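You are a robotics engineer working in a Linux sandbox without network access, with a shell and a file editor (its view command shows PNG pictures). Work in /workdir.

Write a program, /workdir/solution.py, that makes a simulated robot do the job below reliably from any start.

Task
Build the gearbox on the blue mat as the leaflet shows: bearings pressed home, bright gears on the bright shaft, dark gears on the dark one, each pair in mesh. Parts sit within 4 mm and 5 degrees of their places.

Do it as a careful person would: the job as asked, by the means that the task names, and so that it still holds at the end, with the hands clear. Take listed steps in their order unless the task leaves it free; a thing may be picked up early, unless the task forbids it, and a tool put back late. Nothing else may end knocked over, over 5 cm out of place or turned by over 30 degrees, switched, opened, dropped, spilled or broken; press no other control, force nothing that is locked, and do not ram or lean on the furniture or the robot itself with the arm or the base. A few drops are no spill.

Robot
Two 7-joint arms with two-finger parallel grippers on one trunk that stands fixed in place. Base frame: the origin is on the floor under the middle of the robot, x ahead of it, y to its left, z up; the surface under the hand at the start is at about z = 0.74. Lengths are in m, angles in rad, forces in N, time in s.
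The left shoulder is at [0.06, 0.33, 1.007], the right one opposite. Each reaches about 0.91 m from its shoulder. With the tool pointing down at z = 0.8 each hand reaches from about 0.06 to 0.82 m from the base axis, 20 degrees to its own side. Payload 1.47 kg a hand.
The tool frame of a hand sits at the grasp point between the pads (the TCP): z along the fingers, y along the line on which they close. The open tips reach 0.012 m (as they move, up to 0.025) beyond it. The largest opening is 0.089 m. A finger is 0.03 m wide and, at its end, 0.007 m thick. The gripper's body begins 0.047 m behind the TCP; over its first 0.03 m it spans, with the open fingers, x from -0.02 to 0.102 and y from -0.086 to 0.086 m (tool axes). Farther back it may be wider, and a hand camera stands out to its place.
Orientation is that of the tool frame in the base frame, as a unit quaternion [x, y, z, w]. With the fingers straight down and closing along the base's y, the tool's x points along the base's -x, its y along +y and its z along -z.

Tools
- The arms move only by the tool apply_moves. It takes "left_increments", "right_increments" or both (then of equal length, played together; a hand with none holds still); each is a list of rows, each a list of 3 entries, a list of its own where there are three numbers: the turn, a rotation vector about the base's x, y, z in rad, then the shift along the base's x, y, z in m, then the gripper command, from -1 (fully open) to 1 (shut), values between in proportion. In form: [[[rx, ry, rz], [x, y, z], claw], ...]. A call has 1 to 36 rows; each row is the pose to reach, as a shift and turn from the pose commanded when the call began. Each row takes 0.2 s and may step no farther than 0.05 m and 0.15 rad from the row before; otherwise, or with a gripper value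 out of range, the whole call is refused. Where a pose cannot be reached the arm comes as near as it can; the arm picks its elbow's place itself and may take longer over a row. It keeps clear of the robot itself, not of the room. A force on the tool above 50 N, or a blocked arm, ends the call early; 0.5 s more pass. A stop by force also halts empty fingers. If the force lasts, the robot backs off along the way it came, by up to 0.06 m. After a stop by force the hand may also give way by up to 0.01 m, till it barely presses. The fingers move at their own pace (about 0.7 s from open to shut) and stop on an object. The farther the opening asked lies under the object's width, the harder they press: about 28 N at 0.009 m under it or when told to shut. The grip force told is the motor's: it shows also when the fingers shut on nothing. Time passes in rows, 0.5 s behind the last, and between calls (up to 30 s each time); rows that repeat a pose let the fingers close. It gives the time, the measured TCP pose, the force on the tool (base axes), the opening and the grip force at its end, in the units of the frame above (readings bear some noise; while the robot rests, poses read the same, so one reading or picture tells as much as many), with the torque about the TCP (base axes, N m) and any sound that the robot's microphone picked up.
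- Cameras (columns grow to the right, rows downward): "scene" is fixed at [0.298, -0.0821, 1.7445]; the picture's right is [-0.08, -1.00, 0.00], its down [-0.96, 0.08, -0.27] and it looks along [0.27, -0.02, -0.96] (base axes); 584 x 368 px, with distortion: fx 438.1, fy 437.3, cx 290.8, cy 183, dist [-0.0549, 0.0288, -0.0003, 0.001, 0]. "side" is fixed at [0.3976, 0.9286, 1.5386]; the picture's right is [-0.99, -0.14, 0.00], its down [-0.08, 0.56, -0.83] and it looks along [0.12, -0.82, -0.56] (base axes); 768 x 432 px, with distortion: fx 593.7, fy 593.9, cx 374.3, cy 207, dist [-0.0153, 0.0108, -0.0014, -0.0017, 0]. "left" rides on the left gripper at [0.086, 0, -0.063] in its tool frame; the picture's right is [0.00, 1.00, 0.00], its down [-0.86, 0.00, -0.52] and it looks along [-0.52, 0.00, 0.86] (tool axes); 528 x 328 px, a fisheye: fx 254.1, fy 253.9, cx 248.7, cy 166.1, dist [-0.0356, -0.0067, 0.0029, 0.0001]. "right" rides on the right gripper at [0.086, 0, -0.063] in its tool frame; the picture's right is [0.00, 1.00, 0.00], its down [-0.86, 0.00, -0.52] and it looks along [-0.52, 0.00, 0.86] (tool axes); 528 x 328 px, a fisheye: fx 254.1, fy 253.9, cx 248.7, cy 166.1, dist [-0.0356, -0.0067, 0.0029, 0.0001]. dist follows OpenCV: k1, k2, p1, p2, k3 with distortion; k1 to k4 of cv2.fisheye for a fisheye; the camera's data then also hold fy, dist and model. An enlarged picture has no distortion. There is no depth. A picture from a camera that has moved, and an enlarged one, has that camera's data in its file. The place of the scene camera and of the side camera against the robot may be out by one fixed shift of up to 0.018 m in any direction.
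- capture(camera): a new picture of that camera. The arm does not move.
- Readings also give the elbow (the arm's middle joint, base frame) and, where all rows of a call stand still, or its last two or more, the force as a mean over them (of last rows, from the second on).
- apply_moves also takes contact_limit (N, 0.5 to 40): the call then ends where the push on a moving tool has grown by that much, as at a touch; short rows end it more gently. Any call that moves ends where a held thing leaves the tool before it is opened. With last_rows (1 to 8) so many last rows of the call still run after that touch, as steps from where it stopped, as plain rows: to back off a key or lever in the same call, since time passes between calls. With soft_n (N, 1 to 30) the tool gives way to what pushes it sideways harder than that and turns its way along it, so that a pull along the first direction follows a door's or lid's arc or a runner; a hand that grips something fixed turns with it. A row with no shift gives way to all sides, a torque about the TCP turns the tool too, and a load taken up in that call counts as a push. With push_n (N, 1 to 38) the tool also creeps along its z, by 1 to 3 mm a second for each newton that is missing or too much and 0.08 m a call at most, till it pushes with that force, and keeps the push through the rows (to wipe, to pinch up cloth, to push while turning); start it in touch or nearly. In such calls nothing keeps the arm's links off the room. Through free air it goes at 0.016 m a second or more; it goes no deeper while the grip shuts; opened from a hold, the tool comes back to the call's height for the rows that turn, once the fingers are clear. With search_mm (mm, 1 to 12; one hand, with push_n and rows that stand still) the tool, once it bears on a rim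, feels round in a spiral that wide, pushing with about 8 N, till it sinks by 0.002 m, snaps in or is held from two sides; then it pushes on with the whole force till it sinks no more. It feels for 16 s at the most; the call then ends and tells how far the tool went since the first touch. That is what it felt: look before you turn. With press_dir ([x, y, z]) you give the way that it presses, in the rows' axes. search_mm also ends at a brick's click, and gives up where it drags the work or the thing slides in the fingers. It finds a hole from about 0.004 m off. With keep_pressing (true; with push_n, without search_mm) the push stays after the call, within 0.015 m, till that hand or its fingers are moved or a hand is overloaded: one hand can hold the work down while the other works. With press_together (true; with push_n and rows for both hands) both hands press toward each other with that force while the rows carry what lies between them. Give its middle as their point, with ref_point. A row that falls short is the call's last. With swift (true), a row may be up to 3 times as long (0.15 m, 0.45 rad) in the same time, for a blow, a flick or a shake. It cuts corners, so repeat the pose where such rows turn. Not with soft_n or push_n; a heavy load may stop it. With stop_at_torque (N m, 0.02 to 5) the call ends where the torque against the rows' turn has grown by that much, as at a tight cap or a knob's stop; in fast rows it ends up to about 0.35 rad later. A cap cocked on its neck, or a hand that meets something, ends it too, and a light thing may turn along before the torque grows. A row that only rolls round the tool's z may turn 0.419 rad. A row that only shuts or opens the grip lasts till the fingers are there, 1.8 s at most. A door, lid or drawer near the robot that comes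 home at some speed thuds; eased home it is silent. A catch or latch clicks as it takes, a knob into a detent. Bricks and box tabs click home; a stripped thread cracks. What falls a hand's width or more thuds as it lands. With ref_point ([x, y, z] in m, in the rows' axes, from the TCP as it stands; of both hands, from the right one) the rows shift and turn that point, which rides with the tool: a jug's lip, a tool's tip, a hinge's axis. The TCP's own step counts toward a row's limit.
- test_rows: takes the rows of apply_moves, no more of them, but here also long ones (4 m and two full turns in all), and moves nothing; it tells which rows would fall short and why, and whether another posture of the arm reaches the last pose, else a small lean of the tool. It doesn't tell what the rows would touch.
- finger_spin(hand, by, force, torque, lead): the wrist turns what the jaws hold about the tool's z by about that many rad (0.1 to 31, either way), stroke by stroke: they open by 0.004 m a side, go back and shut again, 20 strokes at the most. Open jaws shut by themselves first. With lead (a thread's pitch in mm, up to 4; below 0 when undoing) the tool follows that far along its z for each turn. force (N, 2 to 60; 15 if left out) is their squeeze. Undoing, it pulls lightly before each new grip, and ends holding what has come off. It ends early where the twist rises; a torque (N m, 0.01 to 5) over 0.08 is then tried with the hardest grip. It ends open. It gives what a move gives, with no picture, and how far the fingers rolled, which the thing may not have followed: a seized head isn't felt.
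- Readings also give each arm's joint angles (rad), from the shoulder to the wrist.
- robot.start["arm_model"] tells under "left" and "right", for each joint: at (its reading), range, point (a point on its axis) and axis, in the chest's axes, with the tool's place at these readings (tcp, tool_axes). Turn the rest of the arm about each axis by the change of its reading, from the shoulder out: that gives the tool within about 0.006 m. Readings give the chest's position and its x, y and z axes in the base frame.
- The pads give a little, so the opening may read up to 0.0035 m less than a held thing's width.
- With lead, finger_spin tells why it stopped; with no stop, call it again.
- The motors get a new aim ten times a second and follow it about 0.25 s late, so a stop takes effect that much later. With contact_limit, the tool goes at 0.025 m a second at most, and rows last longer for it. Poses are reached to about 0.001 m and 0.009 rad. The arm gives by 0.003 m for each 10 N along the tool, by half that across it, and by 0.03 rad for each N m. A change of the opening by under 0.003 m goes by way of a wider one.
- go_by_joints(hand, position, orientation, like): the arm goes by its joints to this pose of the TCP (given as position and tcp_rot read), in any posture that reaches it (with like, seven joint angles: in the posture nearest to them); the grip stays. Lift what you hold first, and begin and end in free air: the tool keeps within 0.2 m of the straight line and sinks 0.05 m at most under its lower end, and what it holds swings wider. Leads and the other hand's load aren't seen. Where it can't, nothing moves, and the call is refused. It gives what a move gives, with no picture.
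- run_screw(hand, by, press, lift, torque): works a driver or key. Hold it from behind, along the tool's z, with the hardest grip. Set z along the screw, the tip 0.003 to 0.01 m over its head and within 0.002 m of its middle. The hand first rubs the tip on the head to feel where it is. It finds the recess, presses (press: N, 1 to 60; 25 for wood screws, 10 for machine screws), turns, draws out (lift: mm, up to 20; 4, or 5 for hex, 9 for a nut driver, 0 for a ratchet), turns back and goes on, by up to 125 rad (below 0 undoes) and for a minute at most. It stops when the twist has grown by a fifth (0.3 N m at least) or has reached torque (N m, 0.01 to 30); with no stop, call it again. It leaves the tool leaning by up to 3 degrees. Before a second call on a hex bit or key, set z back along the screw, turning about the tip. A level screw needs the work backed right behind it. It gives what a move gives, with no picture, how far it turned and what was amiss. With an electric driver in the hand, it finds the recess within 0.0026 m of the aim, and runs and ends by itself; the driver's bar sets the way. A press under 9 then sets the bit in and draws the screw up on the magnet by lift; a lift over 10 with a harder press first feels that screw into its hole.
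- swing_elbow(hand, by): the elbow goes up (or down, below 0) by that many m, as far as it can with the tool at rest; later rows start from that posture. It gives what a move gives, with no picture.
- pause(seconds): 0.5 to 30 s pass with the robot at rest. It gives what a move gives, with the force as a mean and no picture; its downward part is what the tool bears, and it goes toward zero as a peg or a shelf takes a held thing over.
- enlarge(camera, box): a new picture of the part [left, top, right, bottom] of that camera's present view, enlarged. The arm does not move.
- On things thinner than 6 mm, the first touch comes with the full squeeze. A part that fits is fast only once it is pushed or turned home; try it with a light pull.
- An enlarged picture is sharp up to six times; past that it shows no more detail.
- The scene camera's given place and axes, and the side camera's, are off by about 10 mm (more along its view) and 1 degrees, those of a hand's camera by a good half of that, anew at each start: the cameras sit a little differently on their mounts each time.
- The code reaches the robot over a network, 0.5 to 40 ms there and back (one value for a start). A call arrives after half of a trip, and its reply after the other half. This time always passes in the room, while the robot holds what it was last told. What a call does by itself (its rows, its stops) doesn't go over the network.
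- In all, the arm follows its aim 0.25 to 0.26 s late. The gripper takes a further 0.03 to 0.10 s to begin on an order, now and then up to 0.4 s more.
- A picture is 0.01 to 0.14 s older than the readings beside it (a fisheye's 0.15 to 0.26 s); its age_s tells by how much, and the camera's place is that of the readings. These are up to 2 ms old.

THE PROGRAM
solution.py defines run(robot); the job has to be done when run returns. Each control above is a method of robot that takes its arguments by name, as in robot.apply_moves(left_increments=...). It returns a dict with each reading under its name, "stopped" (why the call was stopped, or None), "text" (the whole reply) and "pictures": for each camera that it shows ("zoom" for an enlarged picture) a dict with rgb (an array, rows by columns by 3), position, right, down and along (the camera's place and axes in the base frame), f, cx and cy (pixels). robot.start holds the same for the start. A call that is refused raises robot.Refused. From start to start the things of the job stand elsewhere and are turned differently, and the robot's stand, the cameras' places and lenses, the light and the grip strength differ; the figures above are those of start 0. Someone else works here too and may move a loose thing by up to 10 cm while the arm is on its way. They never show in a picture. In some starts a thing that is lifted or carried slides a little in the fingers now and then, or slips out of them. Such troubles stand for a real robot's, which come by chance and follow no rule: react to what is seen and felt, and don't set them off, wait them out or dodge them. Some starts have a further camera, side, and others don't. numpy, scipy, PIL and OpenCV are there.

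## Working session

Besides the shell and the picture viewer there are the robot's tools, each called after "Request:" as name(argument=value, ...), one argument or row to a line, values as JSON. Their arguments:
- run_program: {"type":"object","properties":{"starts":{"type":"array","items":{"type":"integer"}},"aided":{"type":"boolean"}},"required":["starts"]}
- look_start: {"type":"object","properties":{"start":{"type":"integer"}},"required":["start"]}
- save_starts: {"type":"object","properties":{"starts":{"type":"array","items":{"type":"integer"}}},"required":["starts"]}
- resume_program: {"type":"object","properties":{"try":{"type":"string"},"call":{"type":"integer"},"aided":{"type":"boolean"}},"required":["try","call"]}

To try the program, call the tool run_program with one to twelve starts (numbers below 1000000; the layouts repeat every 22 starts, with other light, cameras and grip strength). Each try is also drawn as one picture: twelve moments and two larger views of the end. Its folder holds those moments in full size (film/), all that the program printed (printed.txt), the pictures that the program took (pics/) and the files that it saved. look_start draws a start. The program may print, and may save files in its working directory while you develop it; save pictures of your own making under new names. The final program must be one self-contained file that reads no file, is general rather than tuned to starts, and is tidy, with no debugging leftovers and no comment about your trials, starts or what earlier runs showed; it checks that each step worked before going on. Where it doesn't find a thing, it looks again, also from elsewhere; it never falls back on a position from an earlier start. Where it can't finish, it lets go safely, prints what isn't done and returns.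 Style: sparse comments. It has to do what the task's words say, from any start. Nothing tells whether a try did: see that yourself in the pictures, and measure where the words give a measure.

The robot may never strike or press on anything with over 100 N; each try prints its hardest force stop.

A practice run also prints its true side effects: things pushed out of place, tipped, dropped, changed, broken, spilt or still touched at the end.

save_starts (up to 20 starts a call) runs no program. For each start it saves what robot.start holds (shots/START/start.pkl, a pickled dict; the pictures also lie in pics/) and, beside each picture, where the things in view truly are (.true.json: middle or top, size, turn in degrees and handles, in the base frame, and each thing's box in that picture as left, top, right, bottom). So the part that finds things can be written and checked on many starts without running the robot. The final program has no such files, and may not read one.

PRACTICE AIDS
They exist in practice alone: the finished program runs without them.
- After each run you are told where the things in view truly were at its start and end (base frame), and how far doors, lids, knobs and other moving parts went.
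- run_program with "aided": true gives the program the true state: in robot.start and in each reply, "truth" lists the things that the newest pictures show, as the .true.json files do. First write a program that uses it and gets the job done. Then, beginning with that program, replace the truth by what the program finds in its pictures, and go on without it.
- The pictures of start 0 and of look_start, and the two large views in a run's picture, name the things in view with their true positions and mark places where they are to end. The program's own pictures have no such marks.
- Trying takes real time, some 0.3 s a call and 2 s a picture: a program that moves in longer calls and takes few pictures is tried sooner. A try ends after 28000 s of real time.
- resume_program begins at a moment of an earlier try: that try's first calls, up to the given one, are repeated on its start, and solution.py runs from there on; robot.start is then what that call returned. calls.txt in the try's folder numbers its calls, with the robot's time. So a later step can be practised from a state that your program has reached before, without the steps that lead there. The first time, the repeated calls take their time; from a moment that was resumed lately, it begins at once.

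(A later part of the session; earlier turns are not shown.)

```bash
cd /workdir && ls && wc -l src/*.py && cat src/arm.py
```

```text
build.py
c1.py
dev.py
ed.py
final_0845.py
hooks.py
mock.py
off.py
old
pics
runs
shots
solution.py
src
src_bak_0815
start0
tmp
   257 src/arm.py
   133 src/bench.py
   141 src/case.py
    15 src/head.py
   390 src/job.py
    99 src/kin.py
   176 src/parts.py
   176 src/picture.py
   252 src/plan.py
   239 src/scout.py
   388 src/sight.py
    44 src/util.py
  2310 total
FULL_OPENING = 0.0888


def tip_length(opening):
    return np.interp(opening, [0, 0.015, 0.03, 0.045, 0.06, 0.075, 0.0888],
                     [0.0244, 0.0252, 0.0251, 0.0236, 0.0212, 0.0173, 0.0123])


@functools.lru_cache(maxsize=256)
def hand_balls(opening):
    """The hand as balls (x, y, z, radius) in the tool frame."""
    gap, tip = opening / 2 / MM, tip_length(opening) / MM
    knuckle = np.interp(2 * gap, [0, 22, 45, 89], [52, 62, 71, 86])
    balls = []
    for y in (gap + 0.5, gap + 7):
        balls += [(x, y, tip, 0) for x in np.linspace(-13, 13, 7)]
        balls += [(x, y, tip - up, 0) for x in (-15, 15) for up in (2, 8, 16, 28, 40)]
    balls += [(x, gap + 12, tip - up, 0) for x in (-10, -3.5, 3.5, 10) for up in (8, 22)]
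    balls += [(x, gap + 8 + s * (knuckle - gap - 18), -18 - s * 34, 10) for x in (-4, 4) for s in (0, 0.35, 0.7, 1)]
    balls += [(x, y, -53, 6) for x in (-15, -5, 5, 15) for y in (5, 15, 25, 36, 47)]
    balls += [(0, y, z, r) for y in (10, 32) for z, r in ((-78, 27), (-105, 31), (-132, 36))]
    balls += [(x, -y, z, r) for x, y, z, r in balls]
    balls += [(-38, 0, -92, 23), (-38, 0, -112, 23), (90, 0, -68, 20), (72, 0, -82, 11), (54, 0, -96, 11)]
    return np.array(balls) * MM


def placed(balls, positions, rotations):
    return positions[..., None, :] + balls[:, :3] @ np.swapaxes(rotations, -1, -2)


class Arm:
    """Moves one arm by dead reckoning from the commanded pose, and takes its pictures."""

    def __init__(self, robot, side, bench):
        start = robot.start
        self.robot, self.side, self.bench = robot, side, bench
        self.kinematics = Kinematics(start["arm_model"][side], np.array(start["chest position"]), np.array(start["chest axes"]))
        self.camera = Camera()
        self.lens = start["pictures"][side]
        self.reply, self.heard = start, ""
        self.opening = FULL_OPENING
        self.held = self.held_look = None
        self.width = 0.0
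        self.other = None
        self.calibrated = self.parked = False
        self.bias, self.skew = np.zeros(3), np.eye(3)
        self.moved_at = self.hover_height = 0.0
        self.adopt_reading()

    def read(self, name):
        return np.array(self.reply[f"{self.side}_{name}"])

    def pose(self):
        """The commanded pose, corrected by the last picture's own pose."""
        return self.position + self.bias, self.skew @ self.rotation

    def load(self):
        return self.held.carried(*self.pose())

    def pinches(self):
        return self.read("grip_width") > self.opening + 0.002

    def adopt_reading(self):
        self.position, self.rotation = self.read("position"), Rotation.from_quat(self.read("tcp_rot")).as_matrix()

    def call(self, control, **arguments):
        reply = control(**arguments)
        self.heard += " ".join(line for line in reply["text"].splitlines() if line.startswith("heard"))
        return reply

    def act(self, control, **arguments):
        self.reply = self.call(control, **arguments)
        self.moved_at, self.parked = time.process_time(), False
        if self.reply["stopped"]:
            self.adopt_reading()
        return self.reply["stopped"]

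    def send(self, poses, **options):
        claw = float(np.clip(1 - 2 * self.opening / FULL_OPENING, -1, 1))
        rows = [[list(map(float, turn)), list(map(float, shift)), claw] for turn, shift in poses]
        self.position, self.rotation = self.position + poses[-1][1], turn_of(poses[-1][0]) @ self.rotation
        return self.act(self.robot.apply_moves, **{f"{self.side}_increments": rows}, **options)

    def slide(self, *legs, **options):
        """Runs along legs, each a shift or a (shift, row length); gives why it was stopped, if so."""
        stops = [np.zeros(3)]
        for leg in legs:
            shift, step = leg if isinstance(leg, tuple) else (leg, 0.03)
            stops += list(np.linspace(stops[-1], stops[-1] + shift, max(1, math.ceil(norm(shift) / step)) + 1)[1:])
        return self.send([(np.zeros(3), stop) for stop in stops[1:]], **options)

    def make_good(self):
        """Goes on by what the tool has fallen short, as it does at a long reach."""
        short = self.pose()[0] - self.read("position")
        if 0.003 < norm(short) < 0.01:
            trace("short", short * 1e3, self.read("joint angles"))
            self.bias = self.bias - short
            self.slide(short, contact_limit=6)

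    def back_to_hover(self, *first_legs):
        rise = self.hover_height - self.position[2] - sum(leg[0][2] for leg in first_legs)
        return self.slide(*first_legs, rise * UP, contact_limit=20) if rise > 0.002 else None

    def set_opening(self, opening):
        if abs(opening - self.opening) > 1e-4:
            self.opening = opening
            self.slide(np.zeros(3))

    def balls(self):
        hand = hand_balls(round(max(self.opening, float(self.read("grip_width"))), 3))
        return hand if self.held is None else np.concatenate([hand, self.held.balls()])

    def body(self, joints, hand):
        positions, rotations, links = self.kinematics.forward(joints)
        return np.concatenate([links, placed(hand, positions, rotations)], 1), np.concatenate([LINK_RADII, hand[:, 3]])

    def strain(self, joints):
        """A cost for links that come near to something and for a stretched elbow; endless where they touch."""
        clearance = (self.bench.gap(self.kinematics.forward(joints)[2]) - LINK_RADII).min(1)
        return np.where(clearance > 0.012, 25 * np.maximum(0.04 - clearance, 0) + 6 * np.maximum(0.95 - joints[:, 3], 0), np.inf)

    def postures(self, position, rotation, near=None, pull=0.15):
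        """Joint angles for a pose that keep the links clear, the plainest first, and their costs."""
        joints, swings = self.kinematics.postures(position, rotation)
        if not len(joints):
            return joints, swings
        cost = abs(swings) + 0.3 * abs(joints[:, 2]) + np.maximum(abs(joints[:, 0]) - 1.7, 0) + self.strain(joints)
        if near is not None:
            cost = cost + pull * abs(joints - near).sum(1)
        order = np.argsort(cost)[:np.isfinite(cost).sum()]
        return joints[order], cost[order]

    def stroke(self, position, rotation, rise):
        """A posture at rise above a pose from which the tool can go straight down to it, and its cost."""
        high, costs = (values[:10] for values in self.postures(position + rise * UP, rotation))
        if not len(high):
            return None, math.inf
        low = self.kinematics.slid(high, -rise * UP)
        sound = self.kinematics.allows(low) & (abs(low - high).max(1) < 0.15 + 4 * rise)
        costs = np.where(sound, costs + np.maximum(self.strain(low) - self.strain(high), 0), np.inf)
        return high[costs.argmin()], costs.min()

    def path_is_clear(self, begin, end, hand, other):
        share = np.linspace(0, 1, 12 + int(abs(end - begin).max() * 16))[:, None]
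        joints = begin + share * (end - begin)
        path = self.kinematics.forward(joints)[0]
        if norm(path - path[0] - share * (path[-1] - path[0])).max() > 0.16 or path[:, 2].min() < path[[0, -1], 2].min() - 0.03:
            return False
        centres, radii = self.body(joints, hand)
        gaps = self.bench.gap(centres) - radii
        large = radii > 0.009
        apart = (norm(centres[:, large, None] - other[0]) - other[1]).min(2) - radii[large]
        return all((gap.min(0) > np.minimum(margin, np.minimum(gap[0], gap[-1]) - 0.003)).all()
                   for gap, margin in ((gaps, 0.012), (apart, 0.05))) and apart[-1].min() > 0.02 and gaps[-1].min() > 0

    def route(self, position, rotation, like=None):
        """Postures to pass through on the way to a pose, or None. A load is carried no higher than it has to be."""
        here, hand = self.read("joint angles"), self.balls()
        centres, radii = self.other.body(self.other.read("joint angles")[None], self.other.balls())
        other = centres[0, radii > 0.009], radii[radii > 0.009]
        goals = (self.postures(position, rotation, here) if like is None else self.postures(position, rotation, like, 3))[0][:2]
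        shoulder, climb = self.kinematics.points[0], position[2] - self.position[2]
        low_ways = [([share], (0, -share * climb)) for share in (0.8, 0.65, 0.5, 0.35) if self.held is not None and climb > 0.03]
        detours = (0, 0.06), (0.05, 0.08), (0.03, 0.15), (0.15, 0.1), (0.25, 0.15)
        ways = [*low_ways, ([], (0, 0)), *itertools.product(([0.5], [0], [1], [0, 1], [0, 0.5, 1]), detours)]
        for (shares, (pull, rise)), goal in itertools.product(ways, goals):
            route = [here]
            for share in shares:
                joints = here + share * (goal - here)
                via, turned = (value[0] for value in self.kinematics.forward(joints[None])[:2])
                inward = at_height(shoulder, via[2]) - via + [0, 0.3 if self.side == "right" else 0, 0]
                route += list(self.postures(via + pull * unit(inward) + rise * UP, turned, joints, 1)[0][:1])
            route.append(goal)
            if len(route) > len(shares[:1]) + 1 and all(self.path_is_clear(a, b, hand, other) for a, b in zip(route, route[1:])):
                return route[1:]
        return None

    def go(self, joints, pose=None, halvings=3):
        position, rotation = pose or (value[0] for value in self.kinematics.forward(joints[None])[:2])
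        try:
            stopped = self.act(self.robot.go_by_joints, hand=self.side, position=position.tolist(),
                               orientation=Rotation.from_matrix(rotation).as_quat().tolist(), like=joints.tolist())
        except self.robot.Refused as refusal:
            trace("refused", halvings, self.read("joint angles"), joints, refusal)
            if not halvings:
                raise Trouble(f"the {self.side} arm found no way") from refusal
            self.go((self.read("joint angles") + joints) / 2, None, halvings - 1)
            self.go(joints, (position, rotation), halvings - 1)
            return
        if stopped:
            raise Trouble(f"the {self.side} arm was stopped on its way: {stopped}")
        self.position, self.rotation = position, rotation

    def eased(self, route):
        """The route in short stages, so that a load never moves fast."""
        stages = []
        for begin, end in zip([self.read("joint angles")] + route, route):
            length = norm(np.diff(self.kinematics.forward(np.linspace(begin, end, 6))[0], axis=0)).sum()
            stages += list(np.linspace(begin, end, 2 + int(max(length / 0.045, abs(end - begin).max() / 0.8)))[1:])
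        return stages

    def follow(self, route, position, rotation):
        self.hover_height = 0.0
        for joints in (route if self.held is None else self.eased(route))[:-1]:
            self.go(joints)
        self.go(route[-1], (position, rotation))

    def travel(self, position, rotation, like=None):
        route = self.route(position, rotation, like)
        if route is None:
            raise Trouble(f"no clear way for the {self.side} arm")
        self.follow(route, position, rotation)

    def hover(self, stroke):
        self.travel(stroke.position + stroke.rise * UP, stroke.rotation, stroke.joints)
        self.hover_height = self.position[2]

    def picture(self, target=None, radius=None):
        """The whole view, or the part of it within radius of target, enlarged."""
        time.sleep(max(0.0, 0.3 - (time.process_time() - self.moved_at)))
        self.moved_at = -math.inf
        if target is None:
            data = self.call(self.robot.capture, camera=self.side)["pictures"][self.side]
        else:
            right, down, along = CAMERA_AXES @ self.rotation.T
            place = self.position + self.rotation @ CAMERA_PLACE
            lens = Picture(dict(self.lens, position=place, right=right, down=down, along=along), self.camera)
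            half = np.clip(lens.focus[0] * math.atan(radius / norm(target - lens.eye)), 24, lens.size.min() / 2)
            middle = np.clip(lens.project(target), half, lens.size - half)
            box = np.round([*(middle - half), *(middle + half)]).tolist()
            data = self.call(self.robot.enlarge, camera=self.side, box=box)["pictures"]["zoom"]
        picture = Picture(data, self.camera, float(self.read("grip_width")))
        position, rotation = picture.tool()
        self.bias, self.skew = position - self.position, rotation @ self.rotation.T
        return picture

    def view(self, target, radius, distance, unlike=(), without=None, pitches=(0.0, -0.25, 0.25, 0.5)):
        """Takes the camera to a clear sight of target, away from the eyes in unlike; None if it can't."""
        hand, yaws = self.balls(), around(16) + 0.2
        rotations = np.concatenate([hand_rotation(yaws, pitch) for pitch in pitches])
        rays = rotations @ [-0.276, 0, 0.961]
        eyes = target - distance * rays
        positions = eyes - rotations @ CAMERA_PLACE
        costs = 3 * (1 + rays[:, 2]) + norm(positions - self.position) + 0.1 * norm(rotations[..., 0] - self.rotation[:, 0])
        costs += sum(1.5 * np.exp(-(norm(unit(target - other) - rays) / 0.4) ** 2) for other in unlike)
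        costs += 3 * self.bench.hidden(target + 0.007 * heading(around(4))[:, None], eyes, without).mean(0)
        clear = (self.bench.gap(placed(hand, positions, rotations)) - hand[:, 3]).min(1) > 0.02
        options = []
        for index in np.argsort(costs):
            if clear[index] and len(options) < 8:
                options += [(costs[index] + 0.5 * cost, index) for cost in self.postures(positions[index], rotations[index])[1][:1]]
        for _, index in sorted(options)[:4]:
            route = self.route(positions[index], rotations[index])
            if route:
                self.follow(route, positions[index], rotations[index])
                return self.picture(target, radius)
        return None
```

```bash
cd /workdir && cat src/job.py
```

```text
@dataclass(frozen=True)
class Step:
    """One part's place in mm: its foot when home, where it enters, and how far it may sink by itself."""
    kind: Kind
    place: tuple
    foot: float
    mouth: float
    drop: float


def gear_pair(level):
    return [Step(BRIGHT_GEARS[level], BRIGHT_SEAT, 45 + 12 * level, 124, 9), Step(DARK_GEARS[level], DARK_SEAT, 45 + 12 * level, 114, 9)]


STEPS = [Step(BEARING, BRIGHT_SEAT, 32, 38, 7.5), Step(BEARING, DARK_SEAT, 32, 38, 7.5),
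         Step(BRIGHT_SHAFT, BRIGHT_SEAT, 22, 42, 3), Step(DARK_SHAFT, DARK_SEAT, 22, 42, 3), Step(SPINDLE, SPINDLE_HOLE, 22, 38, 6),
         *gear_pair(0), Step(PINION, SPINDLE_HOLE, 45, 84, 9), *gear_pair(1), *gear_pair(2), *gear_pair(3),
         Step(COLLAR, BRIGHT_SEAT, 93, 124, 6), Step(COLLAR, DARK_SEAT, 93, 114, 6), Step(DRUM, DRUM_HOLE, 22, 38, 6),
         *(Step(DOWEL, hole, 45, RIM, 4.5) for hole in DOWEL_HOLES)]
PECKS = ((0, 0), (0, 0), (1, 0), (-1, 0), (0, 0.5), (0, -0.5), (1, 0.5), (-1, -0.5), (2, 0), (-2, 0),
         (0, 0), (1, -0.5), (-1, 0.5), (0, 1), (0, -1), (3, 0), (-3, 0))


def between_pads(part):
    """A part in the tool frame, centred and squared as the fingers hold it."""
    part = replace(part, foot=part.foot * [1, 0, 1], axis=unit(part.axis * [1, 0, 1]))
    return part.flipped() if part.axis[2] > 0 and not part.kind.long else part


class Job(Scout):
    def __init__(self, robot):
        super().__init__(robot)
        self.todo = list(STEPS)
        self.let_go = None  # where the last part left the fingers

    def home(self, step):
        return Part(step.kind, self.bench.case.spot(step.place, step.foot), UP)

    # ---- choosing how to move a part

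    def relay(self, part, best=None):
        """The better of best and the plans that put the part down where it can be taken well."""
        rests = [(cost, rest) for cost, rest in self.bench.rests(part)
                 if norm(rest.centre - part.centre) > 0.02 or norm(rest.axis - part.axis) > 0.5]
        for arm, penalty in ((self.right, 2.0), (self.left, 3.0)):
            plan = plan_move(arm, part, rests, 0.003, (best.cost if best else 14.0) - penalty, self.failed_at(part))
            best = replace(plan, cost=plan.cost + penalty) if plan else best
        return best

    def plan(self, part, step):
        """Straight to its place if that can be done well, else by way of a rest; else a neighbour out of the way."""
        best = self.relay(part, plan_move(self.right, part, [(0, self.home(step))], step.drop * MM, 8.0, self.failed_at(part)))
        for other in sorted(self.bench.loose, key=lambda each: each.gap(part.skin()).min()):
            if best is None and other is not part and other.sure and other.gap(part.skin()).min() < 0.04:
                best = self.relay(other)
        return best

    # ---- taking and carrying

    def load_look(self, arm, guess, picture=None, freedom=1.0):
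        """The held part as the hand's camera shows it, in the tool frame; with no freedom, the guess is only scored."""
        kind = guess.kind
        picture = picture or arm.picture(guess.carried(*arm.pose()).centre, 0.01 + max(0.0005 * kind.height, 0.001 * kind.radius))
        position, rotation = picture.tool()
        freedoms = freedom * ways_in_fingers(rotation)
        fit = fit_shape(self.bench, guess.carried(position, rotation), [picture], freedoms, span=0.003 * freedom, close=True)
        if fit is None:
            return replace(guess, sights=((0, picture.eye),)), picture
        return replace(fit.relative(position, rotation), sights=fit.sights), picture

    def approach(self, arm, stroke, part):
        """Brings the hand over a part; gives how far the part is then seen from where it was thought to be."""
        self.use(arm).set_opening(stroke.opening)
        self.examined, self.recent = None, []
        arm.hover(stroke)
        picture = arm.picture(part.centre, 0.03 + 0.0005 * part.kind.height)
        flat, tall = part.upright and not part.kind.long, part.upright and part.kind.long
        found = fit_shape(self.bench, part.moved(np.median(self.bench.lifts) * UP), [picture], ways_on_table(part), part, 0.004 * flat)
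        trace("hover", found, found and (found.centre - part.centre) * 1e3)
        if found and found.score < (0.25 if part.upright else 0.1):
            self.failures.append((part, stroke.rotation))
            self.lose(part)
            raise Trouble("it is not where it was seen")
        return (found.centre - part.centre) * ([0.5, 0.5, 1] if tall else 1) if found and found.score > 0.25 else np.zeros(3)

    def drag(self, part):
        """Draws a part that can't be taken where it is into the open, with the finger tips on top of it."""
        for arm in (self.right, self.left):
            if plan := plan_drag(arm, part, tried_at(self.drags, part)[:-1] + self.failed_at(part)):
                break
        else:
            self.failures += [(part, np.zeros((3, 3)))] * 2
            raise Trouble("there is no room to take hold of it")
        stroke, shift = plan
        down = stroke.position + self.approach(arm, stroke, part) - arm.pose()[0]
        self.drags.append((part, stroke.rotation))
        if not arm.slide(at_height(down, 0), (down[2] + 0.004) * UP, (-0.008 * UP, 0.001), contact_limit=2):
            self.failures.append((part, stroke.rotation))
            self.lose(part)
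        elif arm.pose()[0][2] < stroke.position[2] + (0.002 if part.upright else 0.008):
            arm.slide((-0.0017 * UP, 0.001), (shift, 0.0015), contact_limit=12)
            self.bench.loose[self.bench.loose.index(part)] = stroke.target
        else:
            self.failures.append((part, stroke.rotation))
        trace("dragged", stroke, shift * 1e3, (arm.read("position") - stroke.position) * 1e3, arm.read("ft_force"))
        arm.back_to_hover((0.004 * UP, 0.001))

    def pick(self, plan):
        arm, stroke, part = plan.arm, plan.pick, plan.part
        moved = self.approach(arm, stroke, part)
        shift = stroke.position + moved - arm.pose()[0]
        trace("joints", arm.read("joint angles") - stroke.joints, arm.kinematics.slid(arm.read("joint angles")[None], shift)[0])
        if arm.slide(at_height(shift, 0), shift[2] * UP, contact_limit=6) and arm.pose()[0][2] > stroke.position[2] + 0.0025:
            self.failures.append((part, stroke.rotation))
            raise Trouble("the fingers met something on the way down")
        arm.make_good()
        arm.set_opening(max(plan.width - 0.01, 0))
        width = float(arm.read("grip_width"))
        trace("gripped", width * 1e3, plan.width * 1e3, arm.read("ft_force"), arm.read("joint angles"))
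        if not -0.0035 < width - plan.width < 0.002:
            arm.set_opening(stroke.opening)
            self.failures.append((part, stroke.rotation))
            raise Trouble("the fingers did not close on it")
        self.bench.loose.remove(part)
        arm.held, arm.width = stroke.held, plan.width
        arm.held_look, picture = self.load_look(arm, stroke.held)
        arm.held = between_pads(stroke.target.moved(moved).relative(*picture.tool()))
        trace("held", (arm.held.centre - stroke.held.centre) * 1e3, "look", arm.held_look.score, (arm.held_look.centre - arm.held.centre) * 1e3, math.degrees(pitch_of(arm.held_look) - pitch_of(arm.held)))
        if arm.back_to_hover((0.002 * UP, 0.002), (plan.way_out, 0.004), (0.004 * UP, 0.002)):
            raise Trouble("it slipped in the fingers")

    def check_load(self, arm):
        """Corrects how the part sits in the fingers, by what has changed since it was gripped."""
        if not arm.pinches():
            raise Trouble("it slipped out of the fingers")
        before = arm.held_look
        now, picture = self.load_look(arm, before)
        same = self.load_look(arm, before, picture, 0)[0]
        trace("load", before.score, same.score, now.score, (now.centre - before.centre) * 1e3, math.degrees(pitch_of(now) - pitch_of(before)))
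        if same.score > max(0.7 * before.score, now.score - 0.08, 0.3):
            return
        if now.score < max(0.9 * before.score, 0.4):
            rough = slipped_pose(self.bench, before.carried(*arm.pose()), arm.picture())
            other = rough and self.load_look(arm, rough.relative(*arm.pose()))[0]
            trace("slipped", rough, other and other.score, other and (other.centre - before.centre) * 1e3, other and math.degrees(pitch_of(other) - pitch_of(before)))
            now = other if other and other.score > now.score + 0.05 else now
        if now.score > max(same.score + 0.08, 0.25):
            shift, turn = now.centre - before.centre, np.cross(before.axis, now.axis)
            if now.kind is DOWEL:  # too small to show its distance and its lean well, so taken to slide straight down
                up, across = UP @ arm.rotation, unit(np.cross(before.centre - CAMERA_PLACE, [0, 1, 0]))
                shift, turn = up * (shift @ across) * (up @ across) / ((up @ across) ** 2 + 0.05), np.zeros(3)
            arm.held = between_pads(arm.held.moved(shift, turn) if norm(now.axis - before.axis) < 0.15 else now)
            arm.held_look = now

    def bring(self, arm, stroke, targets, most_drop):
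        """Carries the part to above one of the targets, anew whenever it has shifted in the fingers."""
        for _ in range(4):
            if stroke is None or arm.held.differs(stroke.held):
                stroke = plan_place(arm, arm.held, arm.width, targets, most_drop, near=arm.rotation)
                trace("replanned", stroke, stroke and stroke.target)
                if stroke is None:
                    raise Trouble("it sits badly in the fingers")
            arm.hover(stroke)
            self.check_load(arm)
            if not arm.held.differs(stroke.held):
                return stroke
        raise Trouble("it does not stay put in the fingers")

    def lower(self, arm, goal, mouth, force):
        """Lowers the held part's foot to goal, slowly where it enters; gives how far it stopped short."""
        shift = goal - arm.load().foot
        free = float(np.clip(arm.load().foot[2] - mouth - 0.002, 0, max(-shift[2], 0)))
        slow = min(0.005, -shift[2] - free)
        arm.slide(at_height(shift, 0), -free * UP, (-slow * UP, 0.001), (shift[2] + free + slow) * UP, contact_limit=force)
        trace("lowered", bool(arm.reply["stopped"]), (arm.load().foot[2] - goal[2]) * 1e3, arm.read("ft_force") @ arm.rotation, (arm.read("position") - arm.pose()[0]) * 1e3)
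        if not arm.pinches():
            raise Trouble("it slipped out of the fingers")
        give = arm.read("position")[2] - arm.pose()[0][2]
        return arm.load().foot[2] - goal[2] + max(give - 0.002, 0)

    def release(self, arm):
        self.let_go = arm.load()
        arm.set_opening(arm.width + RELEASE)
        arm.held = None
        arm.back_to_hover((0.004 * UP, 0.002))

    def put_down(self, arm, stroke=None):
        rests = self.bench.rests(arm.load())
        rest = self.bring(arm, stroke, rests, 0.003 if stroke else 0.009).target
        self.lower(arm, rest.foot - 0.002 * UP, rest.foot[2] + 0.002, 3)
        self.release(arm)
        if rest.upright or not rest.kind.slender:
            rest = Part(rest.kind, at_height(rest.centre, self.bench.case.pose[2]), UP)
        self.bench.loose.append(replace(rest, sights=((0.5, rest.foot + UP),) * 2))

    def put_down_here(self, arm):
        """The last resort: lowers the load straight down till it bears on something."""
        arm.hover_height = arm.position[2]
        arm.slide((TABLE - 0.003 - arm.load().skin()[:, 2].min()) * UP, contact_limit=3)
        self.release(arm)
        self.lose(self.let_go)

    # ---- fitting

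    def insert(self, arm, stroke, step):
        """Lowers the held part into its place; where it lands on the edge, looks again and tries a little to the side."""
        home, mouth = self.home(step), self.bench.case.spot(step.place, step.mouth)[2]
        stride = 0.0013 if step.kind.long else 0.002
        offset, closing = None, arm.rotation[:, 1]
        arm.slide(min(mouth + 0.01 - arm.load().foot[2], 0) * UP, contact_limit=5)
        for ahead, aside in PECKS:
            picture = arm.picture(at_height(home.foot, max(mouth, home.foot[2] + 0.02)), 0.085)
            offset = case_offset(self.bench, picture, home.foot, arm.load(), offset)
            aim = stride * ahead * np.cross(closing, UP) + (stride * aside - arm.held_look.centre[1]) * closing
            goal = home.foot + offset + aim + (stroke.drop or -0.0007) * UP
            edge = mouth + offset[2]
            short = self.lower(arm, goal, edge, 3 if step.kind is DOWEL else 5)
            if short > 0.0025 and step.kind is DOWEL:
                if self.rub(arm, goal) > 0.003 or goal[2] + short < edge - 0.005:
                    return True
            elif short > 0.0025 and goal[2] + short < edge - 0.002:
                if step.kind.teeth and short < 0.011:
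                    self.twist(arm)
                short = self.lower(arm, at_height(arm.load().foot, goal[2]), math.inf, 8)
            if short < 0.0025 or goal[2] + short < edge - 0.007:
                return True
            arm.slide(max(edge + 0.002 - arm.load().foot[2], 0.003) * UP)
            self.check_load(arm)
            if norm(arm.held.axis - stroke.held.axis) > 0.04:
                break
        arm.back_to_hover()
        return False

    def rub(self, arm, middle):
        """Rubs the held part's foot lightly over the edge in a spiral, so that it finds the hole; gives how far it sank."""
        self.check_load(arm)
        share, level = np.sqrt(np.linspace(0, 1, 36)), arm.read("position")[2]
        spiral = at_height(middle - arm.load().foot, 0) + 0.0017 * share[:, None] * heading(6 * math.pi * share)
        arm.send([(np.zeros(3), shift) for shift in spiral], push_n=3, press_dir=[0, 0, -1])
        arm.adopt_reading()
        trace("rubbed", (level - arm.read("position")[2]) * 1e3, arm.read("ft_force"))
        return level - arm.read("position")[2]

    def twist(self, arm):
        """Turns a gear to and fro on its shaft, so that its teeth find their way between those of its mate."""
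        swing = 0.5 * math.pi / arm.held.kind.teeth
        turns = [angle * swing * UP for angle in (0.5, 1, 0.5, 0, -0.5, -1, -0.5, 0)]
        arm.send([(turn, -0.0003 * row * UP) for row, turn in enumerate(turns, 1)], ref_point=(arm.load().foot - arm.pose()[0]).tolist())
        trace("twisted", arm.read("ft_force"))

    def press(self, part):
        """Presses a part down with the finger tips, astride the shaft if it is on one."""
        arm, top = self.use(self.right), part.at(part.kind.height)
        opening = 0.017 if part.kind.teeth or part.kind is COLLAR else 0.0
        tips = Part(DOWEL, np.array([0, 0, tip_length(opening) + 0.002]), -UP)
        stroke = plan_place(arm, tips, opening, [(0, Part(DOWEL, top, UP))], 0, near=arm.rotation)
        if stroke is None:
            raise Trouble("there is no room to press")
        arm.set_opening(opening)
        arm.hover(stroke)
        shift = stroke.position + case_offset(self.bench, arm.picture(top, 0.085), top) - arm.pose()[0]
        if not arm.slide(at_height(shift, 0), (shift[2] + 0.004) * UP, contact_limit=8):
            arm.slide((-(0.014 if opening == 0 else 0.02) * UP, 0.002), contact_limit=14)
        trace("pressed", (arm.read("position")[2] - stroke.position[2]) * 1e3, arm.read("ft_force"), arm.heard)
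        arm.back_to_hover()

    def seated_part(self, step):
        """The step's part as seen at or over its place, from where the hand is or else from other sides; or None."""
        home, eyes, most = self.home(step), [], (step.mouth - step.foot + 1) * MM
        top = home.at(step.kind.height)
        for view in range(not self.right.hover_height, 4):
            picture = self.look(top, 0.09, 0.2, eyes) if view else self.right.picture(top, 0.085)
            if picture:
                eyes.append(picture.eye)
                if part := seen_above(self.bench, home, picture, most):
                    self.earlier = self.earlier[:5] + self.earlier[5:][-2:] + [picture]
                    return part
        return None

    def seat(self, step):
        """Makes sure that a part which has been let go sits at its place, pressing it where needed."""
        home, snaps = self.home(step), self.right.heard.count("snap")
        for presses in range(4):
            part = self.seated_part(step)
            if part is None:
                self.lose(home)
                raise Trouble("it is not at its place")
            high = part.foot[2] - home.foot[2]
            if high < 0.0025 and (step.kind is not BEARING or self.right.heard.count("snap") > snaps or (presses > 1 and high < 0.001)):
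                return
            if presses < 3:
                self.press(part)
        self.bench.loose.append(replace(part, sights=((0.6, part.foot + UP),) * 2))
        raise Trouble("it does not sit down")

    def secure_bearings(self):
        """Presses the bearings home again, through their shafts, if one has been heard to come loose."""
        for _ in range(2):
            heard = self.right.heard + self.left.heard
            bearings = [part for part in self.bench.fitted if part.kind is BEARING]
            if "pop" in heard and heard.count("snap") - heard.count("pop") < len(bearings):
                for bearing in bearings:
                    stack = [part for part in self.bench.fitted if norm((part.foot - bearing.foot)[:2]) < 0.001]
                    self.press(max(stack, key=lambda part: part.kind.height))

    def attempt(self, step):
        """Moves the step's part once: to its place (True), or to where it can be taken better."""
        home, let_go, self.let_go = self.home(step), self.let_go, None
        if let_go is None or let_go.kind != step.kind or norm((let_go.centre - home.centre)[:2]) > 0.015:
            self.find_lost()
            part = self.fresh_part(step.kind, home.foot)
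            plan = self.plan(part, step)
            trace("plan", part, plan)
            if plan is None:
                self.drag(part)
                return False
            self.pick(plan)
            arm, stroke = plan.arm, plan.place
            if stroke.target.differs(home):
                self.put_down(arm, stroke)
                return False
            for retry in (True, False):
                stroke = self.bring(arm, stroke, [(0, home)], step.drop * MM)
                if self.insert(arm, stroke, step):
                    break
                if not retry:
                    raise Trouble("it would not go in")
            self.release(arm)
        self.let_go = None
        self.seat(step)
        return True

    def free_hands(self):
        """Brings the hands clear and empty after a trouble."""
        for arm in (self.right, self.left):
            for _ in range(4):
                try:
                    if arm.held is not None:
                        arm.slide(np.zeros(3))
                    if arm.held is not None and not arm.pinches():
                        self.let_go, arm.held = arm.load(), None
                        self.lose(self.let_go)
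                    if arm.back_to_hover():
                        continue
                    if arm.held is not None:
                        self.check_load(arm)
                        self.put_down(arm)
                    break
                except Trouble as trouble:
                    print(f"While putting a part down: {trouble}.")
            if arm.held is not None:
                self.put_down_here(arm)

    def fit(self, step):
        self.wanted = [each.kind for each in self.todo]
        self.searches_left = 3
        for _ in range(18):
            trace("STEP", step.kind.name, _)
            try:
                if self.attempt(step):
                    self.bench.fitted.append(self.home(step))
                    return
            except Trouble as trouble:
                print(f"The {step.kind.name}: {trouble}.")
                self.free_hands()
            if not self.searches_left:
                break
        raise Trouble(f"the {step.kind.name} could not be fitted")

    def build(self):
        self.survey()
        while self.todo:
            self.fit(self.todo[0])
            self.todo.pop(0)
            self.secure_bearings()


def run(robot):
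    job = Job(robot)
    try:
        job.build()
        print("The gearbox is built.")
    except (Trouble, robot.Refused) as trouble:
        print(f"Stopped: {trouble}. Not fitted: {', '.join(step.kind.name for step in job.todo) or 'nothing'}.")
    try:
        job.free_hands()
        job.park(job.right)
        job.park(job.left)
    except (Trouble, robot.Refused) as trouble:
        print(f"The hands could not be withdrawn: {trouble}.")
```

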